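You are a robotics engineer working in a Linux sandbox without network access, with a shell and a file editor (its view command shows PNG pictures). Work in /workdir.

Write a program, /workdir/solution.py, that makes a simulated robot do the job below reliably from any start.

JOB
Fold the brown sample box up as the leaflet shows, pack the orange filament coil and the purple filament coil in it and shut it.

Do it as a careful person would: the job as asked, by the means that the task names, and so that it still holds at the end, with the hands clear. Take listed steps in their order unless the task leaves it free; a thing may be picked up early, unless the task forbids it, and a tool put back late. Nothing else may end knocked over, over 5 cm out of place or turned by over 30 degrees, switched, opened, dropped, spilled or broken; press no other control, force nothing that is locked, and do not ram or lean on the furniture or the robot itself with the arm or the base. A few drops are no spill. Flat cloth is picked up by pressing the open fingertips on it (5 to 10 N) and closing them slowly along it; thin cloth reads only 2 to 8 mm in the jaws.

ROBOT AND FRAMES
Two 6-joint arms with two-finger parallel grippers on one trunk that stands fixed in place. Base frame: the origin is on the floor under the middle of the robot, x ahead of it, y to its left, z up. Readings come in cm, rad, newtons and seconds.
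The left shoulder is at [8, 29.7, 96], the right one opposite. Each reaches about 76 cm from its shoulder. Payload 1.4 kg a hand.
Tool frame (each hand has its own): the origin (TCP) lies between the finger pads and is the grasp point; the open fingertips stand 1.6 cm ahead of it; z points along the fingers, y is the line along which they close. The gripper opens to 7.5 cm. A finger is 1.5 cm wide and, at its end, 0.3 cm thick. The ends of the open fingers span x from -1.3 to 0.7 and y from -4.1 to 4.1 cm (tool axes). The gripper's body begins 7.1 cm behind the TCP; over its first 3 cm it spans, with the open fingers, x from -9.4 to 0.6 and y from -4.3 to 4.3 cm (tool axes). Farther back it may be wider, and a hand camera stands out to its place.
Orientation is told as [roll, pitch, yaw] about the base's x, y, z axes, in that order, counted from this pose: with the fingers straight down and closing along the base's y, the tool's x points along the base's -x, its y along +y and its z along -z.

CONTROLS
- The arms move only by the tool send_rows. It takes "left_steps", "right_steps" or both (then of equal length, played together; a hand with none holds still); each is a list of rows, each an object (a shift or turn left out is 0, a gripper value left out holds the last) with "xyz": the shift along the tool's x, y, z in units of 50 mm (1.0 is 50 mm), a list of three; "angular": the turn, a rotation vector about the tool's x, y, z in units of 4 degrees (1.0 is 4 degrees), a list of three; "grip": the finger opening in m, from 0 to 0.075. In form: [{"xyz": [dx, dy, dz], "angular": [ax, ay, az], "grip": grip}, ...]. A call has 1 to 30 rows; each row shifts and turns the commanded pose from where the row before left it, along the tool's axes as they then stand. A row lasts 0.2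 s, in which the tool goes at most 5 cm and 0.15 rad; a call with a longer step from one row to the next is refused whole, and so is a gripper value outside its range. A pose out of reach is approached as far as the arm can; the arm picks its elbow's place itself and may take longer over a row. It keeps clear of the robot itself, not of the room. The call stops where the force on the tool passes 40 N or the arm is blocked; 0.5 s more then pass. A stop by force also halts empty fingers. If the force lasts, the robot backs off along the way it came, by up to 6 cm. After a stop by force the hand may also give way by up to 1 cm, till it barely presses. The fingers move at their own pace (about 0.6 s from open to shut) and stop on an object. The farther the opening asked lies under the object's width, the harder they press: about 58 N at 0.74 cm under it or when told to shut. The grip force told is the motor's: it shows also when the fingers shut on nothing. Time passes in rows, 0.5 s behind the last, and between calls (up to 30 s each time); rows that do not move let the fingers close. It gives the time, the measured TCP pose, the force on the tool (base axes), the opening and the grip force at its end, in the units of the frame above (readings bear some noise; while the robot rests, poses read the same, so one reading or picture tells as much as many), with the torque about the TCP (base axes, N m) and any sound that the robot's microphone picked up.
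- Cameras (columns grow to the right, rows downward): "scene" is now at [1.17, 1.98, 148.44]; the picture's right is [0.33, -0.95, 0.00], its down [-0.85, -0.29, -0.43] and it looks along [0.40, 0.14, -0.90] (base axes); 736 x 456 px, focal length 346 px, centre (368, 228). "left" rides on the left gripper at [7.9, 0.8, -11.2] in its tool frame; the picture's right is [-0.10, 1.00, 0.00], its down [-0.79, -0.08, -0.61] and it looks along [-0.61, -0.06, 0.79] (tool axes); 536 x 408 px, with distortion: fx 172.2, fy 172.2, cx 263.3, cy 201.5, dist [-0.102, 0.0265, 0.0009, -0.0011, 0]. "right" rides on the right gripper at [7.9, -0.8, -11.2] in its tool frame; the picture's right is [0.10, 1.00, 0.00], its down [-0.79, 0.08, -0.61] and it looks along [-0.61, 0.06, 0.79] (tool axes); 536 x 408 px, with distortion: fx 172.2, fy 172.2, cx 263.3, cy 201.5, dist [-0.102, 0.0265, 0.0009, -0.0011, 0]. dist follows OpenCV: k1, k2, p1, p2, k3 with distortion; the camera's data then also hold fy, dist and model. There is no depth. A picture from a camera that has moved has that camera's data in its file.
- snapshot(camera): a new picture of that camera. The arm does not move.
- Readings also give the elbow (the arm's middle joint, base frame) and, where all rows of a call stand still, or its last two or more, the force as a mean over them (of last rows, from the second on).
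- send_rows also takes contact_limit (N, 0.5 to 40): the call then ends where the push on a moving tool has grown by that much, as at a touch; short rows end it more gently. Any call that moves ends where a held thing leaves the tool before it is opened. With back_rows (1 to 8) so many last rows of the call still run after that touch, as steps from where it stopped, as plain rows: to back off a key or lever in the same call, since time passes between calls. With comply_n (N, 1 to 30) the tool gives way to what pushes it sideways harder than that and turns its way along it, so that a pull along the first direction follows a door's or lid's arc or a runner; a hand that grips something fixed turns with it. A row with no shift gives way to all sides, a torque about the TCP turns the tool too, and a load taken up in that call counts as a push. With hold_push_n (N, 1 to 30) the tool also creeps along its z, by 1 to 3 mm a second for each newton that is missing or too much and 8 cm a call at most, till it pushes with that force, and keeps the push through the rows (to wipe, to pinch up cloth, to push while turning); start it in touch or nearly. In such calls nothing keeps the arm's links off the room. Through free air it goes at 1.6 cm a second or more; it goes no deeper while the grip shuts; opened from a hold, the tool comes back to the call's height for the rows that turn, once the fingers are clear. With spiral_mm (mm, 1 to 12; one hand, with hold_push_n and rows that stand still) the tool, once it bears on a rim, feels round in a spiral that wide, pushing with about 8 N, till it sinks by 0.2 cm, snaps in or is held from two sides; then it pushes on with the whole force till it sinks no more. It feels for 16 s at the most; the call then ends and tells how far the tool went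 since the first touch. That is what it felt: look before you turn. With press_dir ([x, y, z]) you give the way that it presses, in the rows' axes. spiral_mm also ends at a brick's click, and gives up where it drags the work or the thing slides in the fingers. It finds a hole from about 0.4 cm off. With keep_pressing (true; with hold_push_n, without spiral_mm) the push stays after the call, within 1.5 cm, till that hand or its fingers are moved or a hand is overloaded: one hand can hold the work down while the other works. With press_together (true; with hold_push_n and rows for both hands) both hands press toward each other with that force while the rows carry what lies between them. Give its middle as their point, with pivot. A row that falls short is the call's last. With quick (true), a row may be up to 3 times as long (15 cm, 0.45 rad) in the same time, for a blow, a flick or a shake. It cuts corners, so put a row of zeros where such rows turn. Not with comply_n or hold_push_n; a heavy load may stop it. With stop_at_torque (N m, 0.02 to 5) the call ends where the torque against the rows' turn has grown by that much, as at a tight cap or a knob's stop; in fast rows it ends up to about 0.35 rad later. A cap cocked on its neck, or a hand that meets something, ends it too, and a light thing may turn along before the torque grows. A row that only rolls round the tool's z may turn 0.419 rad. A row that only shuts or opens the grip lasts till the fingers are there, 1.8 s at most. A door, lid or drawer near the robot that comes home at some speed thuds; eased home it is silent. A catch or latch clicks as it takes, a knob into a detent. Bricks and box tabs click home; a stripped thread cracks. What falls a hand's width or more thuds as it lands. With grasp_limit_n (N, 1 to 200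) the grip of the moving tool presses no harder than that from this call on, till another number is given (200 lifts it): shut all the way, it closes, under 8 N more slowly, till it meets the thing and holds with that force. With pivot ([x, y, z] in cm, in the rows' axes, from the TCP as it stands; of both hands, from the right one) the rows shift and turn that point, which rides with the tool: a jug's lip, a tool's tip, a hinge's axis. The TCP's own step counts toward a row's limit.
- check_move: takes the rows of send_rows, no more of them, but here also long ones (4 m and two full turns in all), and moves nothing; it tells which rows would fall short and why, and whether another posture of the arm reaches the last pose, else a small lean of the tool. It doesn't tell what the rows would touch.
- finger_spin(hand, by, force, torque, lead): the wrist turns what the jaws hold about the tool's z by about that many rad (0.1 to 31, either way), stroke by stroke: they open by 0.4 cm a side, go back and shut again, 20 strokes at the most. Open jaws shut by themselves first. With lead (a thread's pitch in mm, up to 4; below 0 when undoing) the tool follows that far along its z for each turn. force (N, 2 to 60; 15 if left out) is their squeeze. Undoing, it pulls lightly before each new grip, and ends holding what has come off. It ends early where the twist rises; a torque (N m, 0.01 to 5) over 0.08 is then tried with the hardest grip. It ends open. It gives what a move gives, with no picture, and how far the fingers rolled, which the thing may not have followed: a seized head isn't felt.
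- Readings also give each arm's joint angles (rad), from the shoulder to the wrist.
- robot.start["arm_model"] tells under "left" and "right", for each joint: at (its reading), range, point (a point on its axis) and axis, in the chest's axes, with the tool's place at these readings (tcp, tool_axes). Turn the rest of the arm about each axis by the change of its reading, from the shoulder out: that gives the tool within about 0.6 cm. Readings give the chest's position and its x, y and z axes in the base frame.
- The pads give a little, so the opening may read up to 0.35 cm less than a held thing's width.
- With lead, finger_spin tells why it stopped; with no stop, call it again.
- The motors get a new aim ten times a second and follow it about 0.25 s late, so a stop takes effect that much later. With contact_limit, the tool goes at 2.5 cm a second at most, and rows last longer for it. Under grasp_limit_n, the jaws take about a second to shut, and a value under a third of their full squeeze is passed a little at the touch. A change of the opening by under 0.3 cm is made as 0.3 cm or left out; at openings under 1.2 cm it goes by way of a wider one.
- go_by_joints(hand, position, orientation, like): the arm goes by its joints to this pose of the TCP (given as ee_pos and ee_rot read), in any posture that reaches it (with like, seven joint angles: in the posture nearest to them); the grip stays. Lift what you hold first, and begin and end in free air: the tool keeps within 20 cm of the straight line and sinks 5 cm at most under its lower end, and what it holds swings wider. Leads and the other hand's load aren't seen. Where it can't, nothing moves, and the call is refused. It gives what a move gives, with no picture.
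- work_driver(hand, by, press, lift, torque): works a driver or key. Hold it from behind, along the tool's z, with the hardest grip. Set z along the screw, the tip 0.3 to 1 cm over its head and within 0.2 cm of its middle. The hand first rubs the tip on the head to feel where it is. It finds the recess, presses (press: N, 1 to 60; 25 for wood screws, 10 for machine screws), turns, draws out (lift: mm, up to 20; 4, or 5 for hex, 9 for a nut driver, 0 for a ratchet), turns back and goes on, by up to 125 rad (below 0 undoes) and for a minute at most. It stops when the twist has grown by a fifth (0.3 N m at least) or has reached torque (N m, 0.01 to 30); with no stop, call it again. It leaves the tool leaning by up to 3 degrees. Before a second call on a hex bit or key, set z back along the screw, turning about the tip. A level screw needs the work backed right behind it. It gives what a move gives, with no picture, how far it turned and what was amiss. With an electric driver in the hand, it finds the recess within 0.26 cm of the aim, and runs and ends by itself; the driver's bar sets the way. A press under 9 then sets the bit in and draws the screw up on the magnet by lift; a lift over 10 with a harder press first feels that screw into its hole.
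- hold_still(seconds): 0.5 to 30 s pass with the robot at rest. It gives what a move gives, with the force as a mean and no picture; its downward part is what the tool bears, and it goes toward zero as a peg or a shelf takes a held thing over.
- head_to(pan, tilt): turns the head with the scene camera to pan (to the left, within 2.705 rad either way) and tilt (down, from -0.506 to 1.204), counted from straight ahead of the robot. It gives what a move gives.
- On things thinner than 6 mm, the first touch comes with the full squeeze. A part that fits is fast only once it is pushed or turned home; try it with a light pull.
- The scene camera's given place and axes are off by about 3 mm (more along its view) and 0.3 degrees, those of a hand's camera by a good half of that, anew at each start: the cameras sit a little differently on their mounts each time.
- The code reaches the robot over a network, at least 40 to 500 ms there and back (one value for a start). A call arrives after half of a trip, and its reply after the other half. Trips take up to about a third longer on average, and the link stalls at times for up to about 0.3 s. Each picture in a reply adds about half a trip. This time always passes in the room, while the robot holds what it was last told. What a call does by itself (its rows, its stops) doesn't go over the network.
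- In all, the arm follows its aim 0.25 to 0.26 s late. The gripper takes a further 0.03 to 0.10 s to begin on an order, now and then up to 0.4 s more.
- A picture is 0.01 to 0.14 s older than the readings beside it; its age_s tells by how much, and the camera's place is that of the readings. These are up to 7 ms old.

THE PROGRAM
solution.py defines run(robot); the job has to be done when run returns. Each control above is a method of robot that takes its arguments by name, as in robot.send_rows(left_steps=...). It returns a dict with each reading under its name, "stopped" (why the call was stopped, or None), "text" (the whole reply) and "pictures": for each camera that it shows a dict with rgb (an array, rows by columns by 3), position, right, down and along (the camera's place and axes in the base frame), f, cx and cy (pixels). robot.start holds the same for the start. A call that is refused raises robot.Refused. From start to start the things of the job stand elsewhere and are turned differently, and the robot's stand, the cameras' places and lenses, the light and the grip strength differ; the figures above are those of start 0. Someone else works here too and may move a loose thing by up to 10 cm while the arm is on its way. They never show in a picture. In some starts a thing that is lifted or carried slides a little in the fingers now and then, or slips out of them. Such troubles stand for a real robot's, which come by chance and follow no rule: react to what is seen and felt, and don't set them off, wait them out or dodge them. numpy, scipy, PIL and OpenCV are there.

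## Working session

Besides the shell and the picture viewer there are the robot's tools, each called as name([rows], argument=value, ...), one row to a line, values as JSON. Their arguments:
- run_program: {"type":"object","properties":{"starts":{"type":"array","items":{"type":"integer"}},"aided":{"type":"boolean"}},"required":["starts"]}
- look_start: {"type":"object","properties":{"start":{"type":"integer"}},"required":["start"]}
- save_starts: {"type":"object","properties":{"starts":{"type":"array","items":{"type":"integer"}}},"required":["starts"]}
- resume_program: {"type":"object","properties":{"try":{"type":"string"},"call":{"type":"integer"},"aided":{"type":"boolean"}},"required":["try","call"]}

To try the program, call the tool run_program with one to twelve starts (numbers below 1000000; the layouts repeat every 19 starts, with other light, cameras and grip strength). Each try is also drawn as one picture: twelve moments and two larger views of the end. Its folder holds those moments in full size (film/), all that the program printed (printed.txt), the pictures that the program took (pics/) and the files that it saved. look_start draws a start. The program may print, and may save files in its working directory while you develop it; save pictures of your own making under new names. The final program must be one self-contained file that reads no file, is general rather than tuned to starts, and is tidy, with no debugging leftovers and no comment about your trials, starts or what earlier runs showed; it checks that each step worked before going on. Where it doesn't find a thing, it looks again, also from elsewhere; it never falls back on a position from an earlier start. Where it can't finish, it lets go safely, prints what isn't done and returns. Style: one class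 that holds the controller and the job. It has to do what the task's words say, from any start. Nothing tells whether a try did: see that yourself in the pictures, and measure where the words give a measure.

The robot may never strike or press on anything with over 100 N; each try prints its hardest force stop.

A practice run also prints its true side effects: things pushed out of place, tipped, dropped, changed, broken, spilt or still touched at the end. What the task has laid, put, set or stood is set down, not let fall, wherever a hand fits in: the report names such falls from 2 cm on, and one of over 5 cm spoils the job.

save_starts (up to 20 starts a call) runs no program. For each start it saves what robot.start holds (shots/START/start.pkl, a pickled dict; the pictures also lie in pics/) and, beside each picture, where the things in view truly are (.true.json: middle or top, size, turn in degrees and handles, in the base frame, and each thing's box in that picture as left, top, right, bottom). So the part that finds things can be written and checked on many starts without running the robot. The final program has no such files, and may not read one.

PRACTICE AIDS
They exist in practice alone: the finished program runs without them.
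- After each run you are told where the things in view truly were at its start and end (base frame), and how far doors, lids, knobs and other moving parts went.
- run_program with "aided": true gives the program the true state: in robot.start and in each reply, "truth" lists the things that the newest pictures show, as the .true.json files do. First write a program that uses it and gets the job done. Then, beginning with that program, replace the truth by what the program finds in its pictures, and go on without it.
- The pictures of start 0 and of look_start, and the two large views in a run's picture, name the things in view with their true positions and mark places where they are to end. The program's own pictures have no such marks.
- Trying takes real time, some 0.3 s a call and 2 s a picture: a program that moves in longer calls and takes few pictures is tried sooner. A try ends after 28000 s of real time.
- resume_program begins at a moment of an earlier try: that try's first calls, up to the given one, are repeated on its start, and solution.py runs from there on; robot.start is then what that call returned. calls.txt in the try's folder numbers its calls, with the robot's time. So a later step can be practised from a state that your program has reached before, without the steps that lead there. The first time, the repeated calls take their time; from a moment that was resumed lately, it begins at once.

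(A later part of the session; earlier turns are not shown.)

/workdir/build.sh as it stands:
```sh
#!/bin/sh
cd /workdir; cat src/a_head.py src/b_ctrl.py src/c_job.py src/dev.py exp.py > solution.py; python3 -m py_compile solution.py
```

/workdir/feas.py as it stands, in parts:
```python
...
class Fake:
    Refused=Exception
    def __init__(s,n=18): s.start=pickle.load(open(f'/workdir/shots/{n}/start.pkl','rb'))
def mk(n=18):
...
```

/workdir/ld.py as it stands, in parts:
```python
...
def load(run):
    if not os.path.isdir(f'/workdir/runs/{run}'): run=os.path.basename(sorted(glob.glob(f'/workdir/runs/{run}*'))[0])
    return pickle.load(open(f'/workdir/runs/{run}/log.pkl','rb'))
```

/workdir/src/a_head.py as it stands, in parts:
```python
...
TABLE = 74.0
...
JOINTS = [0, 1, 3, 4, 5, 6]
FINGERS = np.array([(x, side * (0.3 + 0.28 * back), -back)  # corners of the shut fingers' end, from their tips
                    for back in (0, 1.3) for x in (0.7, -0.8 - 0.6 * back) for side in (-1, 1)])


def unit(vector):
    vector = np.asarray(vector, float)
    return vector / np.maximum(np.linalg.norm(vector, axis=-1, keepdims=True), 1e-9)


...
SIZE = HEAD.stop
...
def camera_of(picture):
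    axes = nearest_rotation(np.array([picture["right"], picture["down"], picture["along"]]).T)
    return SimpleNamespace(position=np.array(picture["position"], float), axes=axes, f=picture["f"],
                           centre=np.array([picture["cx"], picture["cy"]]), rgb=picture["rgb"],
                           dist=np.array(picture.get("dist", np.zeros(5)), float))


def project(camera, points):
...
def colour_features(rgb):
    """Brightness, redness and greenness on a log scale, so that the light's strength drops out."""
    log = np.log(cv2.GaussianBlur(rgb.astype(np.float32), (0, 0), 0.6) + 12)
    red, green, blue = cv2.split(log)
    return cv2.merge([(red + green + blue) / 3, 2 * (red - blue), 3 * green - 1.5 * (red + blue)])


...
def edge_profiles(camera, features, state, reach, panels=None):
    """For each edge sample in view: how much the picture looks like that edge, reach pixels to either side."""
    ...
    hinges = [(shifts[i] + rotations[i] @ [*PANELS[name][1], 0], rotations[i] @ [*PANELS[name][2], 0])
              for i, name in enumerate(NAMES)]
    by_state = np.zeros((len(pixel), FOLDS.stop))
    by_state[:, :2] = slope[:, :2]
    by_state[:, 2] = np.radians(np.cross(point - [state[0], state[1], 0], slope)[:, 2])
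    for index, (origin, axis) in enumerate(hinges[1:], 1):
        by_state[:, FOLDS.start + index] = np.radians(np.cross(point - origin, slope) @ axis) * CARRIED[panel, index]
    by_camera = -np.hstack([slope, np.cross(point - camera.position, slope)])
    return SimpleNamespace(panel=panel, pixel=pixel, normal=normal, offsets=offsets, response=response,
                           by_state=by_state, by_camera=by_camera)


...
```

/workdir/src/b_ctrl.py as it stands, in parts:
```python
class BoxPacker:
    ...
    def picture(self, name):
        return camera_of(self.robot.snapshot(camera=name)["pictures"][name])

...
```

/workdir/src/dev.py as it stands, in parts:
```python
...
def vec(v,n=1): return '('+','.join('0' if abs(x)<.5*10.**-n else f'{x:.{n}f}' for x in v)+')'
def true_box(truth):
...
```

```bash
cd /workdir && echo 13; python3 tr.py 065_start13 166 205 t; echo 35; python3 tr.py 065_start35 166 190 t
```

```text
13
#166 L(0,6.6,9.7) d(-0.3,0,-0.1) F(-5,-2,1) g7.5 inner=65
#167 see l 0.68 err(0.0,0.0,0.0) inner:57/65 EnF:78/89 EfF:75/90
#168 L(0,6.6,5.9) d(-0.2,0.3,-0.5) F(0,1,13) g7.4 EnB=79 EfB=78
#169 L(0,6.6,5.2) d(-1.5,2.9,-3.7) F(2,1,1) g4.9 inner=68 EnB=40 Sf=82 EfB=64 box(40.1,8.7,0.5)
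#170 R(1.0,-7.0,3.9) d(-0.4,0.3,0.2) F(-2,-6,11) g4.3 top=10 inner=86 front=91 EnF=92 EfF=93
#171 R(1.0,-7.1,3.4) d(-0.7,0.2,0.3) F(2,-4,19) g4.1 inner=94
TEXT stopped in row 5 (right hand): the held thing left the tool; CMD=MEAS
#173 R(1.0,-7.1,3.4) d(-0.5,0.1,0.4) F(2,-2,16) g3.5 inner=105 Sn=81 EnB=34
#174 R(1.0,-7.1,3.3) d(-0.6,0.3,0.7) F(-1,-4,16) g2.9 top=14 inner=109 EnB=31
#175 R(1.0,-7.2,3.0) d(-0.3,0.3,1.3) F(-3,-4,12) g2.5 inner=113 EfF=90
#176 R(1.0,-7.4,2.7) d(-0.4,0.6,1.6) F(-3,-7,17) g2.0 top=24 inner=116 Sn=85 EnB=27 Sf=85
#177 R(1.0,-7.8,0.7) d(-0.4,0.9,2.3) F(-2,1,18) g2.1 top=39 EnB=24
#178 R(1.0,-7.8,0.6) d(-0.5,0.4,1.7) F(-4,-4,18) g0.8 top=57 inner=122 Sn=88 EnB=21 Sf=88
#179 R(1.0,-7.8,0.6) d(-1.1,-0.2,-0.2) F(0,0,11) g1.1 EnB=26 box(39.9,8.1,0)
#180 R(1.0,-7.8,0.6) d(-1.4,-0.2,-0.1) F(1,3,15) g1.1  box(39.9,8.1,0) tilt2
TEXT stopped in row 3 (right hand): the held thing left the tool; CMD=MEAS
#182 R(1.0,-7.8,0.6) d(-1.0,-0.1,0.3) F(0,1,16) g1.0 top=63 inner=115 EnB=23 box(39.9,8.1,0) tilt3
#183 R(1.0,-7.8,0.6) d(-0.6,0,0.8) F(-3,-2,24) g1.1 top=74 inner=106 box(39.9,8.1,0) tilt3
#184 R(1.0,-7.8,0.6) d(-0.6,-0.2,0.5) F(-5,-7,14) g0.9
#185 R(1.0,-7.8,0.6) d(-1.0,-0.2,-0.3) F(-3,-3,11) g1.1 top=70 inner=109
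#186 R(1.0,-7.8,0.6) d(-1.5,-0.1,-0.4) F(2,1,17) g1.1
#187 R(1.0,-7.8,0.6) d(-1.4,0,-0.1) F(0,0,22) g1.1 EfB=67 box(40.0,8.2,-0.2) tilt3
#188 R(1.0,-7.8,0.6) d(-1.1,-0.1,0.1) F(-2,-3,29) g1.1 EnB=20 box(40.0,8.2,-0.2) tilt4
#189 R(1.0,-7.8,0.6) d(-0.7,-0.2,0.4) F(-7,-7,14) g0.8
#190 R(1.0,-7.8,0.6) d(-1.1,-0.6,-0.3) F(-3,-3,11) g1.4 top=66 inner=114 EnB=24
#191 R(1.0,-7.8,0.6) d(-1.8,-0.5,-0.7) F(1,1,26) g1.0 top=70 inner=109
TEXT heard: click, click
#192 R(1.0,-7.8,0.6) d(-1.8,-0.4,-0.8) F(1,1,28) g1.1 top=85 inner=95 EfB=70 box(39.8,8.0,-0.2) tilt2
#193 L(0,6.6,9.7) d(-0.5,0.3,-0.2) F(-1,0,-3) g6.0 R(1.0,-7.8,1.5) d(-0.2,-0.2,-0.4) F(-3,-2,5) g0.8 EnB=44 box(40.6,8.4,-1.3)
LOCK 193 2
#194 L(-6.7,11.7,9.0) d(-0.6,-0.3,-0.1) F(5,1,-1) g4.4
#195 see l 0.69 err(-0.3,0.4,-0.5) top:89/84 inner:89/96 EnB:65/44
#197 L(-7.7,4.4,4.0) d(0.3,0.2,-0.2) F(6,0,-1) g0.7 EnB=172
#198 L(-6.0,9.3,9.0) d(-0.1,-0.1,-0.1) F(0,-1,-2) g5.5 EnB=102
#199 L(6.6,11.5,9.0) d(-0.2,-0.1,-0.2) F(-6,-1,-1) g4.5
#200 see l 0.65 err(-0.1,0.2,0.1)
#202 L(7.6,4.4,4.0) d(-0.6,0.6,-0.1) F(-6,2,2) g0.7 EfB=172 box(40.5,8.0,-0.2)
TEXT left hand OOR: row 1 (row 1: the arm would meet the other arm; short by 0.5 cm and 0.035 rad)
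#203 L(7.0,5.1,3.9) d(0,0,0) F(-6,2,1) g1.7 EfB=164
Traceback (most recent call last):
File "solution.py", line 1263, in run
try: experiment(d)
File "solution.py", line 1326, in experiment
prelude(d); locking(d); lidwork(d,88)
File "solution.py", line 1309, in locking
for side in (-1,1): d.tuck_ear(side)
File "solution.py", line 1037, in tuck_ear
self.move(left=[sweeping(a) for a in steps(180, 85, 12)] + [sweeping(80, 9, step=2.5)])
~~~~~~~~~^^^^^^^^^^^^^^^^^^^^^^^^^^^^^^^^^^^^^^^^^^^^^^^^^^^^^^^^^^^^^^^^^^^^^^^^^^^^^^
File "solution.py", line 458, in move
self.play({hand: self.plan(hand, points, step) for hand, points in zip(HANDS, (left, right)) if points}, **options)
~~~~~~~~~^^^^^^^^^^^^^^^^^^^^^^^^^^^^^^^^^^^^^^^^^^^^^^^^^^^^^^^^^^^^^^^^^^^^^^^^^^^^^^^^^^^^^^^^^^^^^^^^^^^^^^^^^^
File "solution.py", line 1214, in play
if ok: raise ok
File "solution.py", line 1207, in play
try: BoxPacker.play(s,plans,**kw); ok=None
File "solution.py", line 447, in play
raise Halted(stopped or "out of reach")
<run_path>.Halted: out of reach

35
#166 see r 0.61 err(0.0,0.0,-0.5)
#167 R(1.0,-6.9,6.7) d(-0.1,0,0.4) F(-3,-6,4) g6.2 front=90 EnF=91 EfF=90 EfB=79
#168 R(1.0,-7.1,5.6) d(0,-0.1,0.1) F(2,-1,6) g4.8 top=4 inner=56 EfF=93
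RAISED 168
#169 L(0,6.7,9.7) d(-0.4,0.3,-0.4) F(-6,-2,0) g7.5 inner=60
#170 see l 0.63 err(0.0,0.0,0.0) EnF:78/92 EfF:79/92
#171 L(0,6.7,5.9) d(0,0.7,-0.3) F(2,-1,11) g7.4 inner=63 EnB=79 EfF=89 EfB=74
#172 L(0,6.7,5.2) d(0.2,2.2,-1.4) F(1,2,14) g4.9 Sn=92 EnB=60 Sf=90 EfB=46
#173 R(1.0,-7.0,3.9) d(-0.4,-0.1,-0.8) F(-2,-5,10) g4.3 top=13 inner=113
TEXT stopped in row 2 (right hand): the held thing left the tool; CMD=MEAS
#175 R(1.0,-7.1,3.4) d(-0.9,-0.1,-1.0) F(3,-1,18) g4.0 top=8 inner=127 front=87 EnB=63 box(39.1,8.8,6.9)
TEXT stopped in row 5 (right hand): the held thing left the tool; CMD=MEAS
#177 R(1.0,-7.1,3.4) d(-0.9,-0.2,-1.3) F(2,2,13) g3.5 inner=138 front=90
TEXT stopped in row 7 (right hand): the held thing left the tool; CMD=MEAS
#179 R(1.0,-7.1,3.3) d(-0.7,-0.3,-0.9) F(5,4,13) g2.6 top=12 EfB=43
TEXT stopped in row 7 (right hand): the held thing left the tool; CMD=MEAS
#181 R(1.0,-7.2,3.0) d(-2.0,-1.3,-1.2) F(-4,-3,4) g2.3 top=26 inner=134 EfB=62 box(38.5,7.4,6.0) tilt1
TEXT stopped in row 7 (right hand): the held thing left the tool; CMD=MEAS
#183 R(1.0,-7.4,2.7) d(-2.0,-1.2,-1.4) F(-4,-5,5) g1.9 top=39 inner=128
#184 R(1.0,-7.8,0.7) d(-2.0,-0.7,-0.1) F(0,0,12) g2.1 top=36
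#185 R(1.0,-7.8,0.6) d(-2.0,-1.0,-0.1) F(-2,-3,12) g0.8 top=57 inner=123
TEXT right hand OOR: row 1 (row 1: the arm can't take that pose from this posture; short by 0.0 cm and 0.122 rad)
#186 R(-0.8,-9.0,0.8) d(0,0,0) F(0,0,1) g1.0
Traceback (most recent call last):
File "solution.py", line 1263, in run
try: experiment(d)
File "solution.py", line 1326, in experiment
prelude(d); locking(d); lidwork(d,88)
File "solution.py", line 1306, in locking
d.pull_sides(); d.lock_inner()
File "solution.py", line 1004, in lock_inner
self.move(right=[self.on_front(0.6, 1.05, 8, 30)] * 2)
~~~~~~~~~^^^^^^^^^^^^^^^^^^^^^^^^^^^^^^^^^^^^^^^^^^^^^
File "solution.py", line 458, in move
self.play({hand: self.plan(hand, points, step) for hand, points in zip(HANDS, (left, right)) if points}, **options)
~~~~~~~~~^^^^^^^^^^^^^^^^^^^^^^^^^^^^^^^^^^^^^^^^^^^^^^^^^^^^^^^^^^^^^^^^^^^^^^^^^^^^^^^^^^^^^^^^^^^^^^^^^^^^^^^^^^
File "solution.py", line 1214, in play
if ok: raise ok
File "solution.py", line 1207, in play
try: BoxPacker.play(s,plans,**kw); ok=None
File "solution.py", line 447, in play
raise Halted(stopped or "out of reach")
<run_path>.Halted: out of reach
```

```bash
cd /workdir && echo 16; python3 tr.py 065_start16 60 125 ts | tail -40; echo 12;  python3 tr.py 065_start12 163 186 t
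```

```text
16
#104 L(6.3,3.0,0.3) d(0.4,-0.1,0) F(0,1,3) g7.5
#105 L(7.3,3.0,0.3) d(-1.2,-0.2,-0.7) F(-2,0,25) g4.9 Sf=68
#106 L(6.7,3.0,5.5) d(-0.4,0.1,0.2) F(-9,2,0) g7.5 Sf=32
#108 L(7.5,3.0,3.5) d(0.6,-0.2,0.1) F(7,-1,4) g0.2 Sf=90 box(38.1,16.8,-4.0)
#109 L(6.2,3.0,3.2) d(-0.2,0,0.1) F(3,-1,3) g0.2 Sf=112 box(37.5,16.9,-4.2)
#111 L(5.4,3.0,6.6) d(-0.4,0.1,-0.4) F(-1,0,-3) g7.5 Sf=57 box(37.8,16.3,-3.8)
#113 L(4.1,3.0,0.4) d(-0.6,-0.1,-0.5) F(8,2,14) g3.1 Sf=116
TEXT stopped in row 2 (left hand): the arm was blocked (hand on something outside); CMD=MEAS
#114 L(5.4,2.9,1.1) d(0,0,0) F(-1,-1,4) g3.2 Sf=111
#115 L(5.4,2.9,10.6) d(-0.4,0.3,-0.5) F(0,1,-4) g7.5 Sf=64 box(35.8,16.5,-4.2)
#118 L(4.7,3.0,9.0) d(0.4,-0.1,-0.1) F(-6,1,-1) g7.5
#119 L(12.2,4.1,10.0) d(-0.4,0.5,0.2) F(-7,0,0) g0.0
#121 R(-3.1,-5.6,10.0) d(-0.3,0.3,0.1) F(-3,-6,0) g0.0
TEXT right hand OOR: row 9 (row 9: the arm would meet the robot's body; short by 0.9 cm and 0.035 rad)
#123 R(-2.9,-4.0,0.6) d(0,0,0) F(0,-1,8) g0.0
Traceback (most recent call last):
File "solution.py", line 1263, in run
try: experiment(d)
File "solution.py", line 1326, in experiment
prelude(d); locking(d); lidwork(d,88)
~~~~~~~^^^
File "solution.py", line 1290, in prelude
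if d.fold(('side',side))<77: d.lay_side(side)
File "solution.py", line 799, in lay_side
self.hold_floor("right", -3 * side, 4)
~~~~~~~~~~~~~~~^^^^^^^^^^^^^^^^^^^^^^^
File "solution.py", line 871, in hold_floor
self.move(**{hand: [self.on_floor(hand, u, v, 2), self.on_floor(hand, u, v, CARD, step=0.7),
~~~~~~~~~^^^^^^^^^^^^^^^^^^^^^^^^^^^^^^^^^^^^^^^^^^^^^^^^^^^^^^^^^^^^^^^^^^^^^^^^^^^^^^^^^^^
File "solution.py", line 458, in move
self.play({hand: self.plan(hand, points, step) for hand, points in zip(HANDS, (left, right)) if points}, **options)
~~~~~~~~~^^^^^^^^^^^^^^^^^^^^^^^^^^^^^^^^^^^^^^^^^^^^^^^^^^^^^^^^^^^^^^^^^^^^^^^^^^^^^^^^^^^^^^^^^^^^^^^^^^^^^^^^^^
File "solution.py", line 1214, in play
if ok: raise ok
File "solution.py", line 1207, in play
try: BoxPacker.play(s,plans,**kw); ok=None
File "solution.py", line 447, in play
raise Halted(stopped or "out of reach")
<run_path>.Halted: out of reach

12
#163 R(1.0,-7.1,5.6) d(0.1,-0.2,0.1) F(0,-2,6) g4.7 top=4 inner=56 EnF=96 EfF=96
RAISED 163
#164 L(0,6.6,9.7) d(0,0.1,0) F(-5,-1,1) g7.5 inner=59
#165 see l 0.61 err(0.0,0.0,0.0) top:9/4 inner:54/59 EnF:78/94 EfF:76/95
#166 L(0,6.6,5.9) d(0.1,0.5,-0.2) F(-2,-2,12) g7.5 EnF=92
#167 L(0,6.6,5.2) d(0.2,2.5,-1.6) F(1,4,14) g5.0 inner=62 Sn=92 EnB=54 Sf=92 EfF=90 EfB=45
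#168 R(1.0,-7.0,3.9) d(-0.1,-0.2,-0.7) F(-3,-2,8) g4.3 top=13 inner=112
#169 R(1.0,-7.1,3.4) d(-0.5,-0.3,-0.8) F(3,-1,17) g4.1 inner=119
#170 R(1.0,-7.1,3.4) d(-0.3,-0.3,-0.9) F(1,0,12) g3.5 inner=131
#171 R(1.0,-7.1,3.3) d(-0.3,-0.2,-0.8) F(3,1,11) g2.7 top=10 inner=141
#172 R(1.0,-7.2,3.0) d(-0.7,-0.6,-0.7) F(-3,-1,2) g2.5 top=17 inner=138 EfB=41 box(38.2,8.2,1.6)
#173 R(1.0,-7.4,2.7) d(-0.8,-0.4,-0.6) F(-4,-4,7) g2.0 top=29 inner=133
#174 R(1.0,-7.8,0.7) d(-0.8,0,0.4) F(3,2,8) g2.0 top=37 inner=130
#175 R(1.0,-7.8,0.6) d(-0.8,-0.5,0) F(-2,-2,9) g0.8 top=56 inner=123
#176 R(1.0,-7.8,0.6) d(-0.8,-0.5,-0.1) F(-1,-1,9) g1.1
#177 R(1.0,-7.8,0.6) d(-0.9,-0.4,0.2) F(3,1,14) g1.1 inner=120
TEXT stopped in row 3 (right hand): the held thing left the tool; CMD=MEAS
#179 R(1.0,-7.8,0.6) d(-0.5,-0.3,0.6) F(1,-3,18) g1.1 top=69 inner=110
#180 R(1.0,-7.8,0.6) d(0,-0.4,1.2) F(-4,-6,28) g1.1
#181 R(1.0,-7.8,0.6) d(0.2,-0.5,1.0) F(-5,-7,15) g0.9 EnB=40 box(38.3,8.2,3.1)
#182 R(1.0,-7.8,0.6) d(-0.5,-0.6,-0.1) F(-4,-4,11) g1.1 top=59 inner=120 Sn=89 Sf=89
#183 R(1.0,-7.8,0.6) d(-0.8,-0.7,-0.3) F(4,1,18) g1.0 top=75 inner=105
TEXT heard: click, click
#184 R(1.0,-7.8,0.6) d(-0.3,-0.6,0.1) F(3,0,23) g1.0 top=82 inner=99 box(37.9,8.0,3.1)
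#185 L(0,6.6,9.7) d(-0.2,0.6,-0.2) F(0,0,-2) g6.0 R(1.0,-7.8,1.5) d(0.1,0,-0.5) F(-5,-3,4) g0.8 EnB=64 EfB=62 box(38.0,8.9,3.4) tilt4
LOCK 185 2
#186 L(-6.7,11.7,9.0) d(-0.6,-0.2,-0.1) F(5,0,-1) g4.4  box(38.0,8.8,3.5) tilt4
```

```bash
cd /workdir && cat lay.py ld.py mont.py; ls shots | tr '\n' ' '; ls shots/0 shots/0/pics; python3 -c "
import json;d=json.load(open('shots/4/pics/000_scene.true.json'))
for t in (d if isinstance(d,list) else d['things']):
    if 'sample box ' not in t['name']: print(t)
"
```

```text
import json,glob,numpy as np
for n in range(19):
    T={}
    for f in glob.glob(f'shots/{n}/pics/*.true.json'):
        j=json.load(open(f)); j=j if isinstance(j,list) else j.get('things',j)
        for t in j: T[t['name']]=t
    g=lambda k: (np.round(T[k]['centre'][:2]).astype(int).tolist() if k in T else None)
    print(n,'box',g('brown sample box'),T.get('brown sample box',{}).get('yaw'),'or',g('orange filament coil'),'pu',g('purple filament coil'),'leaf',g('leaflet'),T.get('leaflet',{}).get('yaw'))
print(T.get('leaflet'),T['orange filament coil'])
exec(''.join(open('/workdir/src/'+f).read() for f in sorted(__import__('os').listdir('/workdir/src')) if f.endswith('.py')))
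import glob
def load(run):
    if not os.path.isdir(f'/workdir/runs/{run}'): run=os.path.basename(sorted(glob.glob(f'/workdir/runs/{run}*'))[0])
    return pickle.load(open(f'/workdir/runs/{run}/log.pkl','rb'))
import sys,cv2,numpy as np
# mont.py out cols scale files...
out,cols,sc=sys.argv[1],int(sys.argv[2]),float(sys.argv[3])
ims=[]
for f in sys.argv[4:]:
    im=cv2.imread(f)
    im=cv2.resize(im,None,fx=sc,fy=sc,interpolation=cv2.INTER_CUBIC if sc>1 else cv2.INTER_AREA)
    cv2.putText(im,f.split('/')[-1][:-4],(4,16),0,.55,(0,255,255),2); ims.append(im)
H=max(i.shape[0] for i in ims);W=max(i.shape[1] for i in ims)
ims=[cv2.copyMakeBorder(i,0,H-i.shape[0],0,W-i.shape[1],0) for i in ims]
while len(ims)%cols: ims.append(np.zeros_like(ims[0]))
cv2.imwrite(out,np.vstack([np.hstack(ims[i:i+cols]) for i in range(0,len(ims),cols)]))
0 1 10 11 12 13 14 15 16 17 18 2 3 4 5 6 7 8 9 shots/0:
pics
start.pkl

shots/0/pics:
000_left.json
000_left.png
000_left.true.json
000_right.json
000_right.png
000_right.true.json
000_scene.json
000_scene.png
000_scene.true.json
{'name': 'brown sample box', 'centre': [32.1, 28.1, 74.2], 'size': [15.3, 16.3, 0.3], 'yaw': 2.0, 'tilt': 0, 'foot_top_z': [74.0, 74.3], 'box': [288, 163, 378, 240]}
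{'name': 'orange filament coil', 'centre': [31.8, 0.7, 74.8], 'size': [10.8, 10.8, 1.7], 'yaw': -17.0, 'tilt': 0, 'foot_top_z': [74.0, 75.7], 'box': [416, 227, 466, 273]}
{'name': 'purple filament coil', 'centre': [57.7, 0.9, 74.8], 'size': [10.8, 10.8, 1.7], 'yaw': 177.0, 'tilt': 0, 'foot_top_z': [74.0, 75.7], 'box': [458, 143, 503, 181]}
```

```bash
cd /workdir && cat > oor.py <<'E'
import glob,pickle,re,numpy as np,sys
np.set_printoptions(precision=2,suppress=True,linewidth=200)
for d in sorted(glob.glob('runs/0[3-6]*')):
    try: tr=open(d+'/trace.txt').read()
    except: continue
    if 'OOR' not in tr: continue
    L=tr.split('\n')
    idx=[i for i,l in enumerate(L) if 'OOR' in l]
    for i in idx:
        if i+3<len(L) and 'Traceback' not in L[i+2]:
            print(d,L[i].strip()[:170]); print('     ',L[i+1][:80]); print('     ',L[i+2][:80]); print('     ',L[i+3][:80])
E
python3 oor.py | tail -48
```

```text
runs/034_start31 TEXT left hand OOR: row 6 (row 6: the arm would meet the robot's body; short by 1.0 cm and 0.035 rad)
      #91 t=210 L(2.3,3.7,1.0) d(0,0,0) F(5,0,19) g0.8 Sn=62 Sf=142 EfF=-10 EfB=-10 | 
      #92 t=213 L(2.6,3.7,10.8) d(0.7,-0.1,1.3) F(-1,-1,-3) g7.5 Sn=62 Sf=85 EfB=-3 | 
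      #94 see left share 0.68 (0.3s) est Sn=62 Sf=84 EfF=-3 EfB=-3 (28.5,18.2,-3.6) TR
runs/034_start31 TEXT left hand OOR: row 2 (row 2: the arm would meet the robot's body; short by 0.6 cm and 0.0 rad)
      #97 t=223 L(2.9,3.6,1.4) d(0,0,0) F(2,0,12) g0.4 Sn=62 Sf=137 EfF=-4 EfB=-4 | bo
      #98 t=226 L(3.2,3.6,10.8) d(0.6,-0.1,0.7) F(-1,0,-3) g7.5 Sn=62 Sf=85 EfF=-3 EfB
      #100 see left share 0.28 (0.3s) est Sn=62 Sf=95 EfF=-2 EfB=-3 (28.4,18.3,-3.8) T
runs/034_start50 TEXT left hand OOR: row 6 (row 6: the arm would meet the robot's body; short by 0.5 cm and 0.017 rad)
      #74 t=160 L(2.8,3.8,0.5) d(0,0,0) F(4,0,22) g0.8 Sn=86 EnF=-22 EnB=-22 Sf=143 Ef
         TEXT stopped in row 2 (left hand): the force on the tool passed its limit at 
      #75 t=160 L(3.6,3.3,1.3) d(0,0,0) F(2,0,2) g2.4 Sn=86 EnF=-22 EnB=-22 Sf=134 EfF
runs/034_start50 TEXT left hand OOR: row 4 (row 4: the arm would meet the robot's body; short by 0.8 cm and 0.035 rad)
      #81 t=172 L(2.9,3.6,1.0) d(0,0,0) F(4,1,18) g0.6 Sn=86 EnF=-22 EnB=-22 Sf=141 Ef
      #82 t=176 L(3.2,3.6,10.8) d(0.5,-0.3,0.9) F(1,2,-4) g7.5 Sn=86 EnF=-22 EnB=-22 S
      #84 see left share 0.60 (0.3s) est Sn=86 EnF=-22 EnB=-22 Sf=84 EfF=-4 EfB=-4 (28
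runs/034_start50 TEXT left hand OOR: row 2 (row 2: the arm would meet the robot's body; short by 0.7 cm and 0.0 rad)
      #87 t=185 L(3.2,3.6,1.3) d(0,0,0) F(1,0,10) g0.4 Sn=86 EnF=-21 EnB=-22 Sf=137 Ef
      #88 t=188 L(3.5,3.6,10.8) d(0.6,-0.1,0.7) F(-1,0,-4) g7.5 Sn=86 EnF=-16 EnB=-22 
      #90 see left share 0.56 (0.3s) est Sn=86 EnF=-22 EnB=-22 Sf=84 EfF=-4 EfB=-4 (26
runs/034_start50 TEXT left hand OOR: row 1 (row 1: the arm would meet the robot's body; short by 0.7 cm and 0.017 rad)
      #93 t=196 L(3.8,3.5,2.1) d(0,0,0) F(-4,-1,18) g0.2 Sn=90 EnF=-6 EnB=-22 Sf=131 E
      #94 t=199 L(4.1,3.5,10.8) d(0.7,-0.5,0.4) F(1,1,-3) g7.5 Sn=91 EnF=-10 EnB=-18 S
      #96 see left share 0.49 (0.3s) est Sn=86 EnF=-16 EnB=-22 Sf=85 EfF=-4 EfB=-4 (24
runs/049_start31 TEXT left hand OOR: row 2 (row 2: the arm would meet the robot's body; short by 2.4 cm and 0.087 rad)
         TEXT stopped in row 2 (left hand): the arm was blocked (hand on something out
      #164 t=381 L(-4.0,-8.4,6.5) d(0,0,0) F(0,-1,1) g0.0 front=93 top=9 inner=77 Sn=8
      halted
runs/057_start12 TEXT left hand OOR: row 19 (row 19: the arm would meet the other arm; short by 1.3 cm and 0.07 rad)
         TEXT stopped in row 19 (left hand): the force on the tool passed its limit at
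      #182 t=412 L(-4.3,-4.6,7.8) d(0,0,0) F(5,0,-2) g0.0 front=90 top=61 inner=119 Sn
      Traceback (most recent call last):
runs/065_start35 TEXT right hand OOR: row 1 (row 1: the arm would meet the robot's body; short by 1.9 cm and 0.07 rad)
      #108 t=222 R(-3.3,-4.5,0.2) d(0,0,0) F(-1,0,9) g0.0 inner=39 Sn=78 Sf=58 | box(3
      #109 t=223 R(-3.0,-4.0,0.3) d(-0.2,-0.5,0) F(0,-1,9) g0.0 inner=39 Sn=78 Sf=58 |
      #110 t=228 L(3.9,4.0,3.1) d(0.3,-0.2,0.3) F(8,0,2) g0.0 inner=39 Sn=78 Sf=135 | 
```

```bash
cd /workdir && cat > t1.py <<'E'
from ld import *
for run,ns in(('065_start35',(183,184,185,186)),('065_start12',(174,175,176,180,184)),('065_start13',(178,179,192))):
    log=load(run); arms=log[0]['arms']
    print(run, arms['right'].limits.T)
    for e in log:
        if e['n'] in ns and e['call']=='send_rows':
            print(e['n'],np.array(e['reply']['right_joint angles'])[JOINTS],'aim',e['aim']['right'],'bias',e['bias']['right'],'lead',e['lead']['right'])
E
python3 t1.py
cat > top.py <<'E'
from ld import *
ims=[]
for n in range(19):
    st=pickle.load(open(f'shots/{n}/start.pkl','rb')); cam=camera_of(st['pictures']['scene'])
    xs=np.arange(100,10,-0.35); ys=np.arange(80,-50,-0.35)
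    P=np.stack([*np.meshgrid(xs,ys,indexing='ij'),np.full((len(xs),len(ys)),TABLE)],-1)
    im=cv2.remap(cam.rgb,project(cam,P).astype(np.float32),None,cv2.INTER_LINEAR)[...,::-1].copy()
    cv2.putText(im,str(n),(3,16),0,.6,(0,255,255),2); ims.append(im)
ims.append(ims[0]*0)
cv2.imwrite('v/top.jpg',np.vstack([np.hstack(ims[i:i+5]) for i in range(0,20,5)]),[1,88])
E
python3 top.py
```

```text
065_start35 [[-2.58 -1.54  0.03 -1.54  0.03 -2.06]
 [ 3.02  2.06  3.05  1.54  3.11  2.06]]
183 [0.67 0.79 1.58 0.49 1.46 0.6 ] aim [0.66 0.77 1.56 0.43 1.46 0.59] bias [ 0.01  0.04  0.02  0.03  0.01 -0.  ] lead [ 1.  1. -1.  1.  1.  1.]
184 [0.83 0.7  1.8  0.21 1.88 0.67] aim [0.83 0.72 1.79 0.14 1.92 0.65] bias [ 0.    0.04  0.02  0.08 -0.03 -0.  ] lead [ 1.   -1.    1.   -1.    1.    0.97]
185 [0.83 0.7  1.81 0.21 1.9  0.68] aim [0.83 0.72 1.79 0.13 1.92 0.65] bias [ 0.    0.05  0.03  0.1  -0.04 -0.  ] lead [1.   0.02 1.   0.07 0.47 0.93]
186 [0.83 0.69 1.8  0.22 1.91 0.67] aim [0.83 0.72 1.79 0.13 1.92 0.65] bias [ 0.    0.05  0.03  0.1  -0.04 -0.  ] lead [1.   0.02 1.   0.07 0.47 0.93]
065_start12 [[-2.58 -1.54  0.03 -1.54  0.03 -2.06]
 [ 3.02  2.06  3.05  1.54  3.11  2.06]]
174 [0.84 0.7  1.8  0.23 1.89 0.71] aim [0.83 0.72 1.79 0.2  1.9  0.7 ] bias [ 0.    0.04  0.02  0.07 -0.03 -0.  ] lead [ 1.   -0.94  1.   -1.    1.    1.  ]
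175 [0.84 0.71 1.81 0.22 1.91 0.72] aim [0.83 0.72 1.79 0.2  1.9  0.7 ] bias [ 0.    0.04  0.03  0.08 -0.03 -0.  ] lead [ 1.    0.06  1.   -0.19  0.53  0.97]
176 [0.84 0.71 1.81 0.22 1.9  0.72] aim [0.83 0.72 1.79 0.2  1.9  0.7 ] bias [ 0.    0.04  0.03  0.08 -0.03 -0.  ] lead [ 1.    0.06  1.   -0.19  0.53  0.97]
180 [ 0.96  0.67  2.12 -0.38  2.25  0.62] aim [ 0.96  0.71  2.13 -0.44  2.24  0.64] bias [ 0.    0.05  0.03  0.16 -0.08 -0.  ] lead [ 1.  1.  1. -1.  1. -1.]
184 [ 0.92  0.67  2.06 -0.21  2.14  0.67] aim [ 0.94  0.69  2.07 -0.29  2.17  0.67] bias [ 0.    0.07  0.04  0.21 -0.11 -0.  ] lead [ 1.    0.31  1.   -1.    1.   -1.  ]
065_start13 [[-2.58 -1.54  0.03 -1.54  0.03 -2.06]
 [ 3.02  2.06  3.05  1.54  3.11  2.06]]
178 [0.83 0.71 1.73 0.3  1.97 0.79] aim [0.82 0.75 1.73 0.26 1.97 0.79] bias [ 0.    0.04  0.03  0.08 -0.04 -0.  ] lead [ 1.    0.07  1.   -0.23  0.4   0.98]
179 [0.83 0.75 1.73 0.29 1.96 0.81] aim [0.82 0.75 1.73 0.26 1.97 0.79] bias [ 0.    0.04  0.03  0.08 -0.04 -0.  ] lead [ 1.    0.07  1.   -0.23  0.4   0.98]
192 [ 0.92  0.69  2.   -0.11  2.16  0.77] aim [ 0.92  0.71  2.01 -0.21  2.24  0.76] bias [ 0.    0.09  0.06  0.25 -0.16 -0.  ] lead [ 1.  1.  1. -1.  1. -1.]
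```

View /workdir/v/top.jpg

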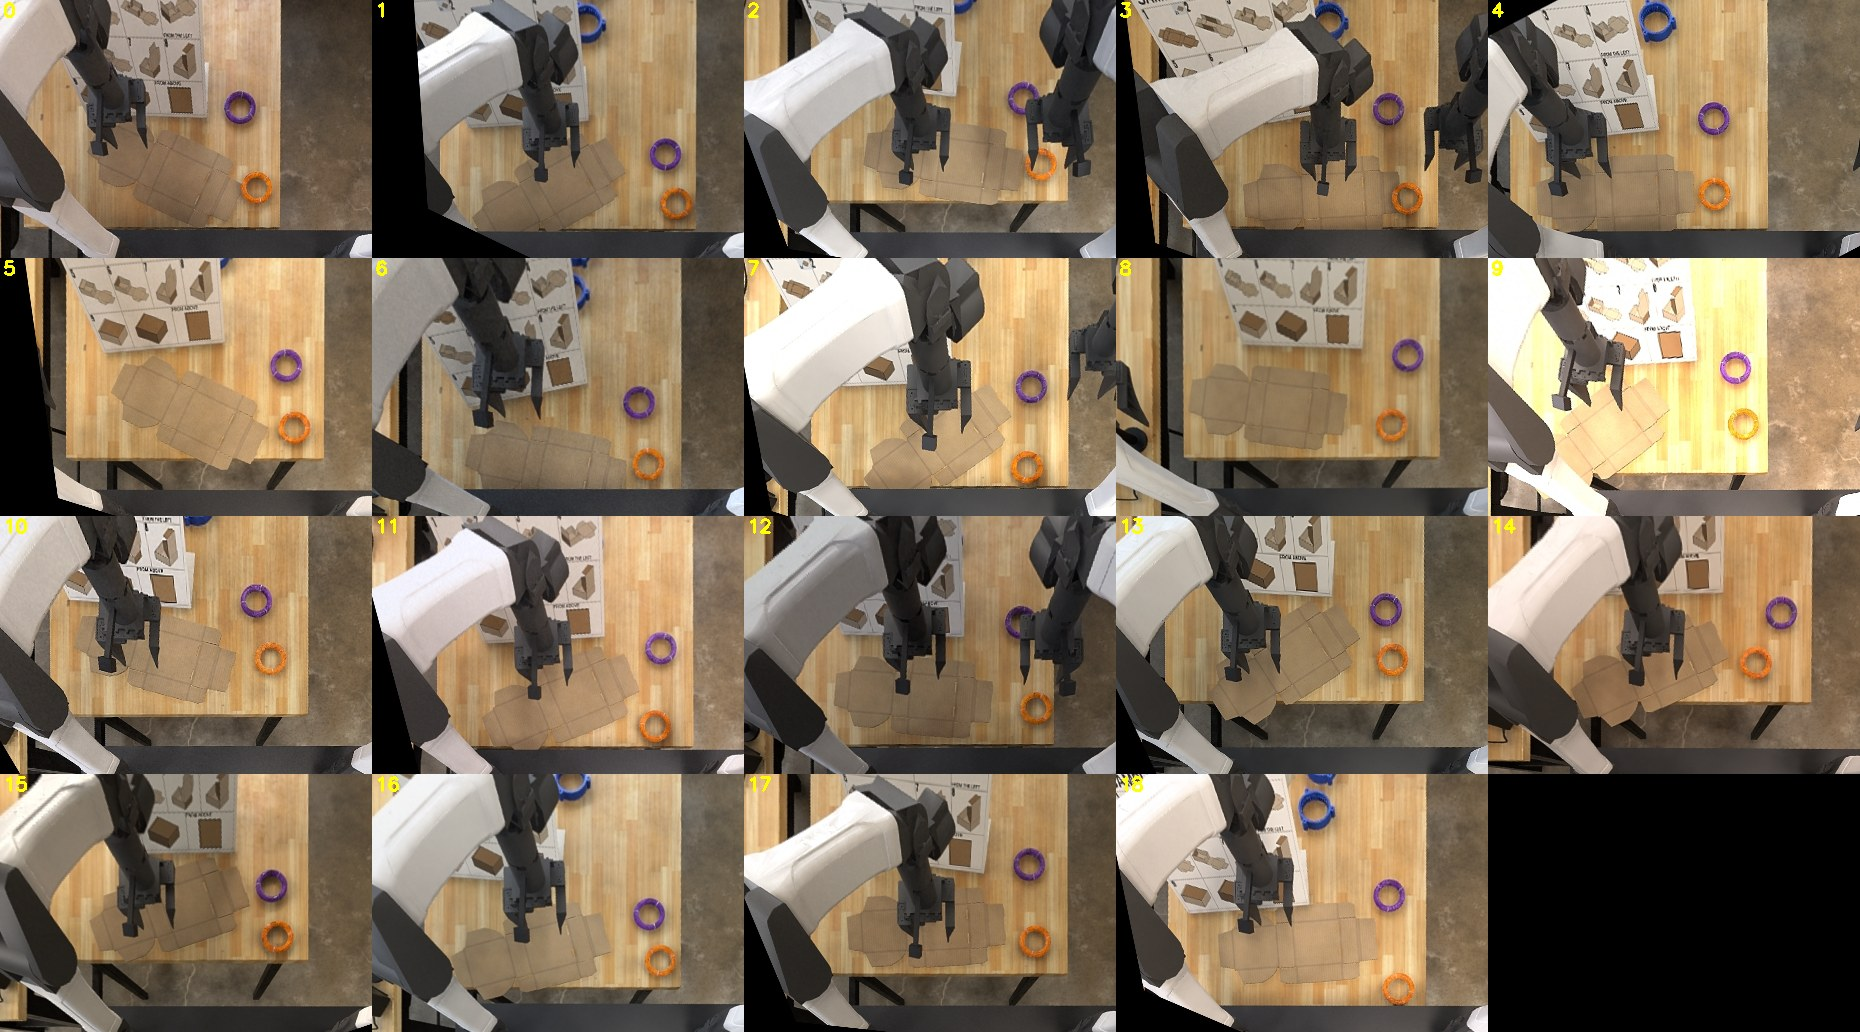

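```bash
cd /workdir && cp -r src src_065 && python3 - <<'E'
s=open('src/a_head.py').read()
s=s.replace('''FINGERS = np.array([(x, side * (0.3 + 0.28 * back), -back)  # corners of the shut fingers' end, from their tips
                    for back in (0, 1.3) for x in (0.7, -0.8 - 0.6 * back) for side in (-1, 1)])
''','''COIL_RADIUS, COIL_WALL, COIL_HEIGHT = 5.4, 4.55, 1.7  # the wall's middle lies at COIL_WALL
COILS = {"orange": (0, 1, 0), "purple": (0, 0, -1)}  # the colour feature in which each stands out
CELL = 0.3  # a view from above has one pixel for so much of the table
TOP_X, TOP_Y = np.arange(12, 90, CELL), np.arange(-55, 75, CELL)
''')
s=s.replace('''    return SimpleNamespace(panel=panel, pixel=pixel, normal=normal, offsets=offsets, response=response,
                           by_state=by_state, by_camera=by_camera)
''','''    return SimpleNamespace(panel=panel, point=point, along=along, pixel=pixel, normal=normal, offsets=offsets,
                           response=response, by_state=by_state, by_camera=by_camera)


def top_view(camera, height=0.0):
    """The picture's colour features laid on a level plane, over TOP_X and TOP_Y; zero where it shows nothing."""
    grid = np.stack(np.meshgrid(TOP_X, TOP_Y, [TABLE + height], indexing="ij"), -1)[:, :, 0]
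    pixels = project(camera, grid)
    pixels[unit(grid - camera.position) @ camera.axes[:, 2] < 0.35] = -9
    return cv2.remap(colour_features(camera.rgb), pixels.astype(np.float32), None, cv2.INTER_LINEAR)


def peak_of(scores):
    """The best of the scores over a view from above, and its x and y."""
    row, column = np.unravel_index(scores.argmax(), scores.shape)
    return scores[row, column], np.array([TOP_X[row], TOP_Y[column]])


def find_coil(camera, colour, base=0.0):
    """The middle of a level ring of this colour whose underside is so high, or None."""
    view = top_view(camera, base + COIL_HEIGHT / 2)
    tint = view @ np.float32(COILS[colour])
    tint = np.clip(tint - (np.median(tint[tint > 0.3]) if colour == "orange" and (tint > 0.3).any() else 0), 0, 2)
    radius = np.hypot(*np.mgrid[-24:25, -24:25]) * CELL
    inside, wall, outside = (cv2.filter2D(tint, -1, np.float32(band / band.sum()), borderType=cv2.BORDER_CONSTANT)
                             for band in (radius < 3.2, np.abs(radius - COIL_WALL) < 0.85, np.abs(radius - 6.5) < 0.6))
    score, middle = peak_of(cv2.GaussianBlur(wall - np.maximum(inside, outside), (0, 0), 1))
    find_coil.score = score
    return middle if score > 0.45 else None


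def find_table(camera):
    """The x of the table's near edge, the y of its right edge, and the x at which the white leaflet begins."""
    view = top_view(camera)

    def edge(places, lines, low, high):
        profile = np.median(lines, 1) @ [1, 1, 0]
        rise = np.convolve(profile, np.repeat([1, -1], 5), "same")
        return places[np.argmax(rise * ((places > low) & (places < high)))]

    near = edge(TOP_X, view[:, np.abs(TOP_Y - 12) < 30], 15, 45)
    right = edge(TOP_Y, view[np.abs(TOP_X - near - 25) < 20].swapaxes(0, 1), -52, 0)
    wood = np.median(view[np.abs(TOP_X - near - 20) < 18][:, np.abs(TOP_Y - right - 30) < 28], (0, 1))
    white = (view[..., 1] < 0.5 * wood[1]) & (view[..., 0] > wood[0] - 0.15) & (view[..., 2] > -0.6)
    white = cv2.morphologyEx(np.uint8(white), cv2.MORPH_OPEN, np.ones((2, 8), np.uint8))
    rows = white[:, np.abs(TOP_Y - 22) < 18].any(1) & (TOP_X > near + 20)
    return SimpleNamespace(near=near, right=right, far=TOP_X[rows.argmax() if rows.any() else -1])


def likely_places(camera, state, turns, count=4):
    """Where the box's edges, turned by any of so many degrees, best match the picture: x, y and yaw."""
    edges = edge_profiles(camera, colour_features(camera.rgb), state, 0)
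    if edges is None:
        return []
    ends = [point + (point - camera.position) * (point[:, 2:] - TABLE) / (camera.position[2] - point[:, 2:])
            for point in (edges.point, edges.point + 0.1 * edges.along)]
    points, directions = (ends[0][:, :2] - state[:2]) @ [1, 1j], unit(ends[1] - ends[0])[:, :2] @ [1, 1j]
    view = top_view(camera)
    normals = cv2.Sobel(view, -1, 0, 1, scale=1 / 8) + 1j * cv2.Sobel(view, -1, 1, 0, scale=1 / 8)
    field = -(normals ** 2).sum(2)
    field *= (view[..., 1] > 0.25) / (np.abs(field) + 0.03 ** 2)
    field = cv2.GaussianBlur(np.dstack([field.real, field.imag]).astype(np.float32), (0, 0), 1.2)
    reach, found = int(np.abs(points).max() / CELL) + 2, []
    for angle in turns:
        spin = np.exp(1j * np.radians(angle))
        kernel = np.zeros((2 * reach + 1,) * 2, np.complex64)
        cells = points * spin / CELL + reach * (1 + 1j)
        kernel[np.rint(cells.real).astype(int), np.rint(cells.imag).astype(int)] = (directions * spin) ** 2
        score, place = peak_of(sum(cv2.filter2D(field[..., k], -1, part.copy(), borderType=cv2.BORDER_CONSTANT)
                                   for k, part in enumerate((kernel.real, kernel.imag))))
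        found.append((score, *place, state[2] + angle))
    best = []
    for score, *place in sorted(found, reverse=True):
        if all(np.linalg.norm(np.subtract(place, other)[:3] * [1, 1, 0.3]) > 3 for other in best):
            best.append(np.array(place))
    likely_places.scores = [max(f[0] for f in found if np.allclose(f[1:], b)) for b in best[:count]]
    return best[:count]
''')
open('src/a_head.py','w').write(s)
E
cat > det.py <<'E'
from ld import *
import json
for n in (map(int,sys.argv[1:]) if len(sys.argv)>1 else range(19)):
    st=pickle.load(open(f'shots/{n}/start.pkl','rb')); cam=camera_of(st['pictures']['scene'])
    T={}
    for f in glob.glob(f'shots/{n}/pics/*.true.json'):
        j=json.load(open(f)); j=j if isinstance(j,list) else j.get('things',j)
        for t in j: T[t['name']]=t
    tb=true_box(list(T.values()))[0]
    t=find_table(cam); out=f'{n} near {t.near:.0f} right {t.right:.0f} far {t.far:.0f} '
    for c in COILS:
        m=find_coil(cam,c); out+=f"{c[0]} {find_coil.score:.2f} {vec(m-T[c+' filament coil']['centre'][:2]) if m is not None else None} "
    state=np.zeros(SIZE); state[:2]=40,10; t0=time.process_time()
    P=likely_places(cam,state,np.arange(-180,180,3.))
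    print(out,f'{time.process_time()-t0:.1f}s',[vec(p-tb) for p in P[:3]],np.round(likely_places.scores))
E
python3 det.py
```

```text
0 near 20 right -18 far 60 o 1.24 (0.4,-0.2) p 1.44 (0.4,0)  1.5s ['(0.7,0,0.7)', '(0.7,0,180.7)', '(-2.3,-26.4,-65.3)'] [137. 105.  76.  76.]
1 near 19 right -33 far 56 o 1.46 (-0.2,-0.5) p 1.48 (-0.1,-0.2)  1.5s ['(0.2,-0.4,0.8)', '(-1.9,-38.5,-119.2)', '(12.8,-38.8,60.8)'] [116.  92.  81.  80.]
2 near 29 right -19 far 63 o 1.13 (-0.2,-0.2) p 1.01 (-0.1,-0.2)  1.5s ['(-0.2,-0.2,-0.8)', '(-6.8,0.4,8.2)', '(0.4,0.1,179.2)'] [125.  80.  79.  73.]
3 near 20 right -33 far 51 o 1.45 (0.5,0.1) p 1.24 (0.4,0.2)  1.5s ['(0.6,0.1,-0.3)', '(3.0,-41.0,-93.3)', '(17.7,-41.3,86.7)'] [107.  87.  87.  83.]
4 near 20 right -18 far 54 o 1.40 (0,0.1) p 1.50 (0.2,0.2)  1.4s ['(0.3,0.3,0.5)', '(0.3,0.3,-179.5)', '(2.1,-26.4,-92.5)'] [147. 101.  87.  80.]
5 near 19 right -33 far 68 o 1.34 (-0.1,-0.2) p 1.39 (0.3,-0.4)  1.4s ['(-0.1,0.1,-1.4)', '(0.5,0.1,178.6)', '(0.8,-33.5,-64.4)'] [145. 103.  83.  77.]
6 near 20 right -28 far 52 o 1.40 (0.2,0) p 1.41 (0.4,-0.1)  1.5s ['(0,0.3,-0.7)', '(8.1,-48.0,-78.7)', '(1.5,21.6,-168.7)'] [103.  82.  74.  70.]
7 near 20 right -33 far 56 o 1.47 (0.3,-0.4) p 1.24 (0.3,-0.4)  1.4s ['(0.5,-0.4,0)', '(0.5,-0.1,-180.0)', '(-4.0,-27.1,-129.0)'] [114.  84.  83.  72.]
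8 near 30 right -33 far 69 o 1.26 (0.4,-0.3) p 1.14 (0.5,-0.1)  1.4s ['(0.5,-0.3,1.7)', '(0.8,0,181.7)', '(-2.8,-39.6,-85.3)'] [150.  99.  98.  92.]
9 near 19 right -10 far 63 o 1.16 (-0.3,0.2) p 1.41 (-0.5,0.2)  1.4s ['(-0.3,-0.4,-1.2)', '(0,-0.1,-181.2)', '(-8.7,-27.1,-37.2)'] [122. 117. 101.  98.]
10 near 30 right -28 far 68 o 1.24 (0.7,0.4) p 1.36 (1.2,0.3)  1.4s ['(1.1,0.7,0)', '(-11.8,10.9,-165.0)', '(-4.9,-31.1,-75.0)'] [125.  90.  88.  84.]
11 near 19 right -32 far 56 o 1.38 (-0.8,0.5) p 1.21 (-0.9,0.5)  1.4s ['(-0.6,0.3,-1.5)', '(-0.3,0.6,-181.5)', '(-4.8,-26.1,-115.5)'] [116.  80.  78.  77.]
12 near 20 right -17 far 58 o 1.49 (0.1,-0.6) p 0.79 (0.3,-0.3)  1.4s ['(0.2,-0.1,-1.1)', '(-2.2,-34.6,-85.1)', '(0.5,-0.4,178.9)'] [136.  93.  88.  87.]
13 near 35 right -28 far 73 o 1.39 (0.6,0.5) p 1.35 (1.0,0.4)  1.4s ['(0.9,0.7,0.2)', '(0.9,0.7,-179.8)', '(-1.8,-29.0,-125.8)'] [156.  97.  80.  77.]
14 near 19 right -33 far 73 o 1.20 (0.2,0.1) p 1.23 (0.2,-0.2)  1.4s ['(0.5,-0.1,-0.7)', '(-21.4,-20.2,-204.7)', '(-21.7,-35.2,-24.7)'] [138.  94.  93.  85.]
15 near 19 right -28 far 62 o 1.24 (0,0.4) p 1.34 (-0.1,0.1)  1.4s ['(0.1,0.4,-0.6)', '(2.5,-5.6,-177.6)', '(-27.8,1.0,-18.6)'] [139.  95.  94.  93.]
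16 near 25 right -28 far 64 o 1.39 (0.3,-0.1) p 1.44 (0.4,0)  1.4s ['(0.7,-0.1,0.2)', '(0.7,-38.2,-104.8)', '(15.4,-38.5,75.2)'] [138.  88.  86.  80.]
17 near 29 right -33 far 62 o 1.34 (0.2,-0.1) p 1.27 (0.1,-0.3)  1.4s ['(0.2,-0.3,-0.3)', '(-1.9,-28.8,-96.3)', '(-9.1,-0.6,-3.3)'] [124.  97.  82.  76.]
18 near 19 right -28 far 53 o 1.22 (0,-0.2) p 1.37 (0.4,-0.4)  1.5s ['(0.2,-0.2,-1.5)', '(0.5,0.1,-181.5)', '(-13.9,-0.5,-4.5)'] [142. 108.  87.  81.]
```

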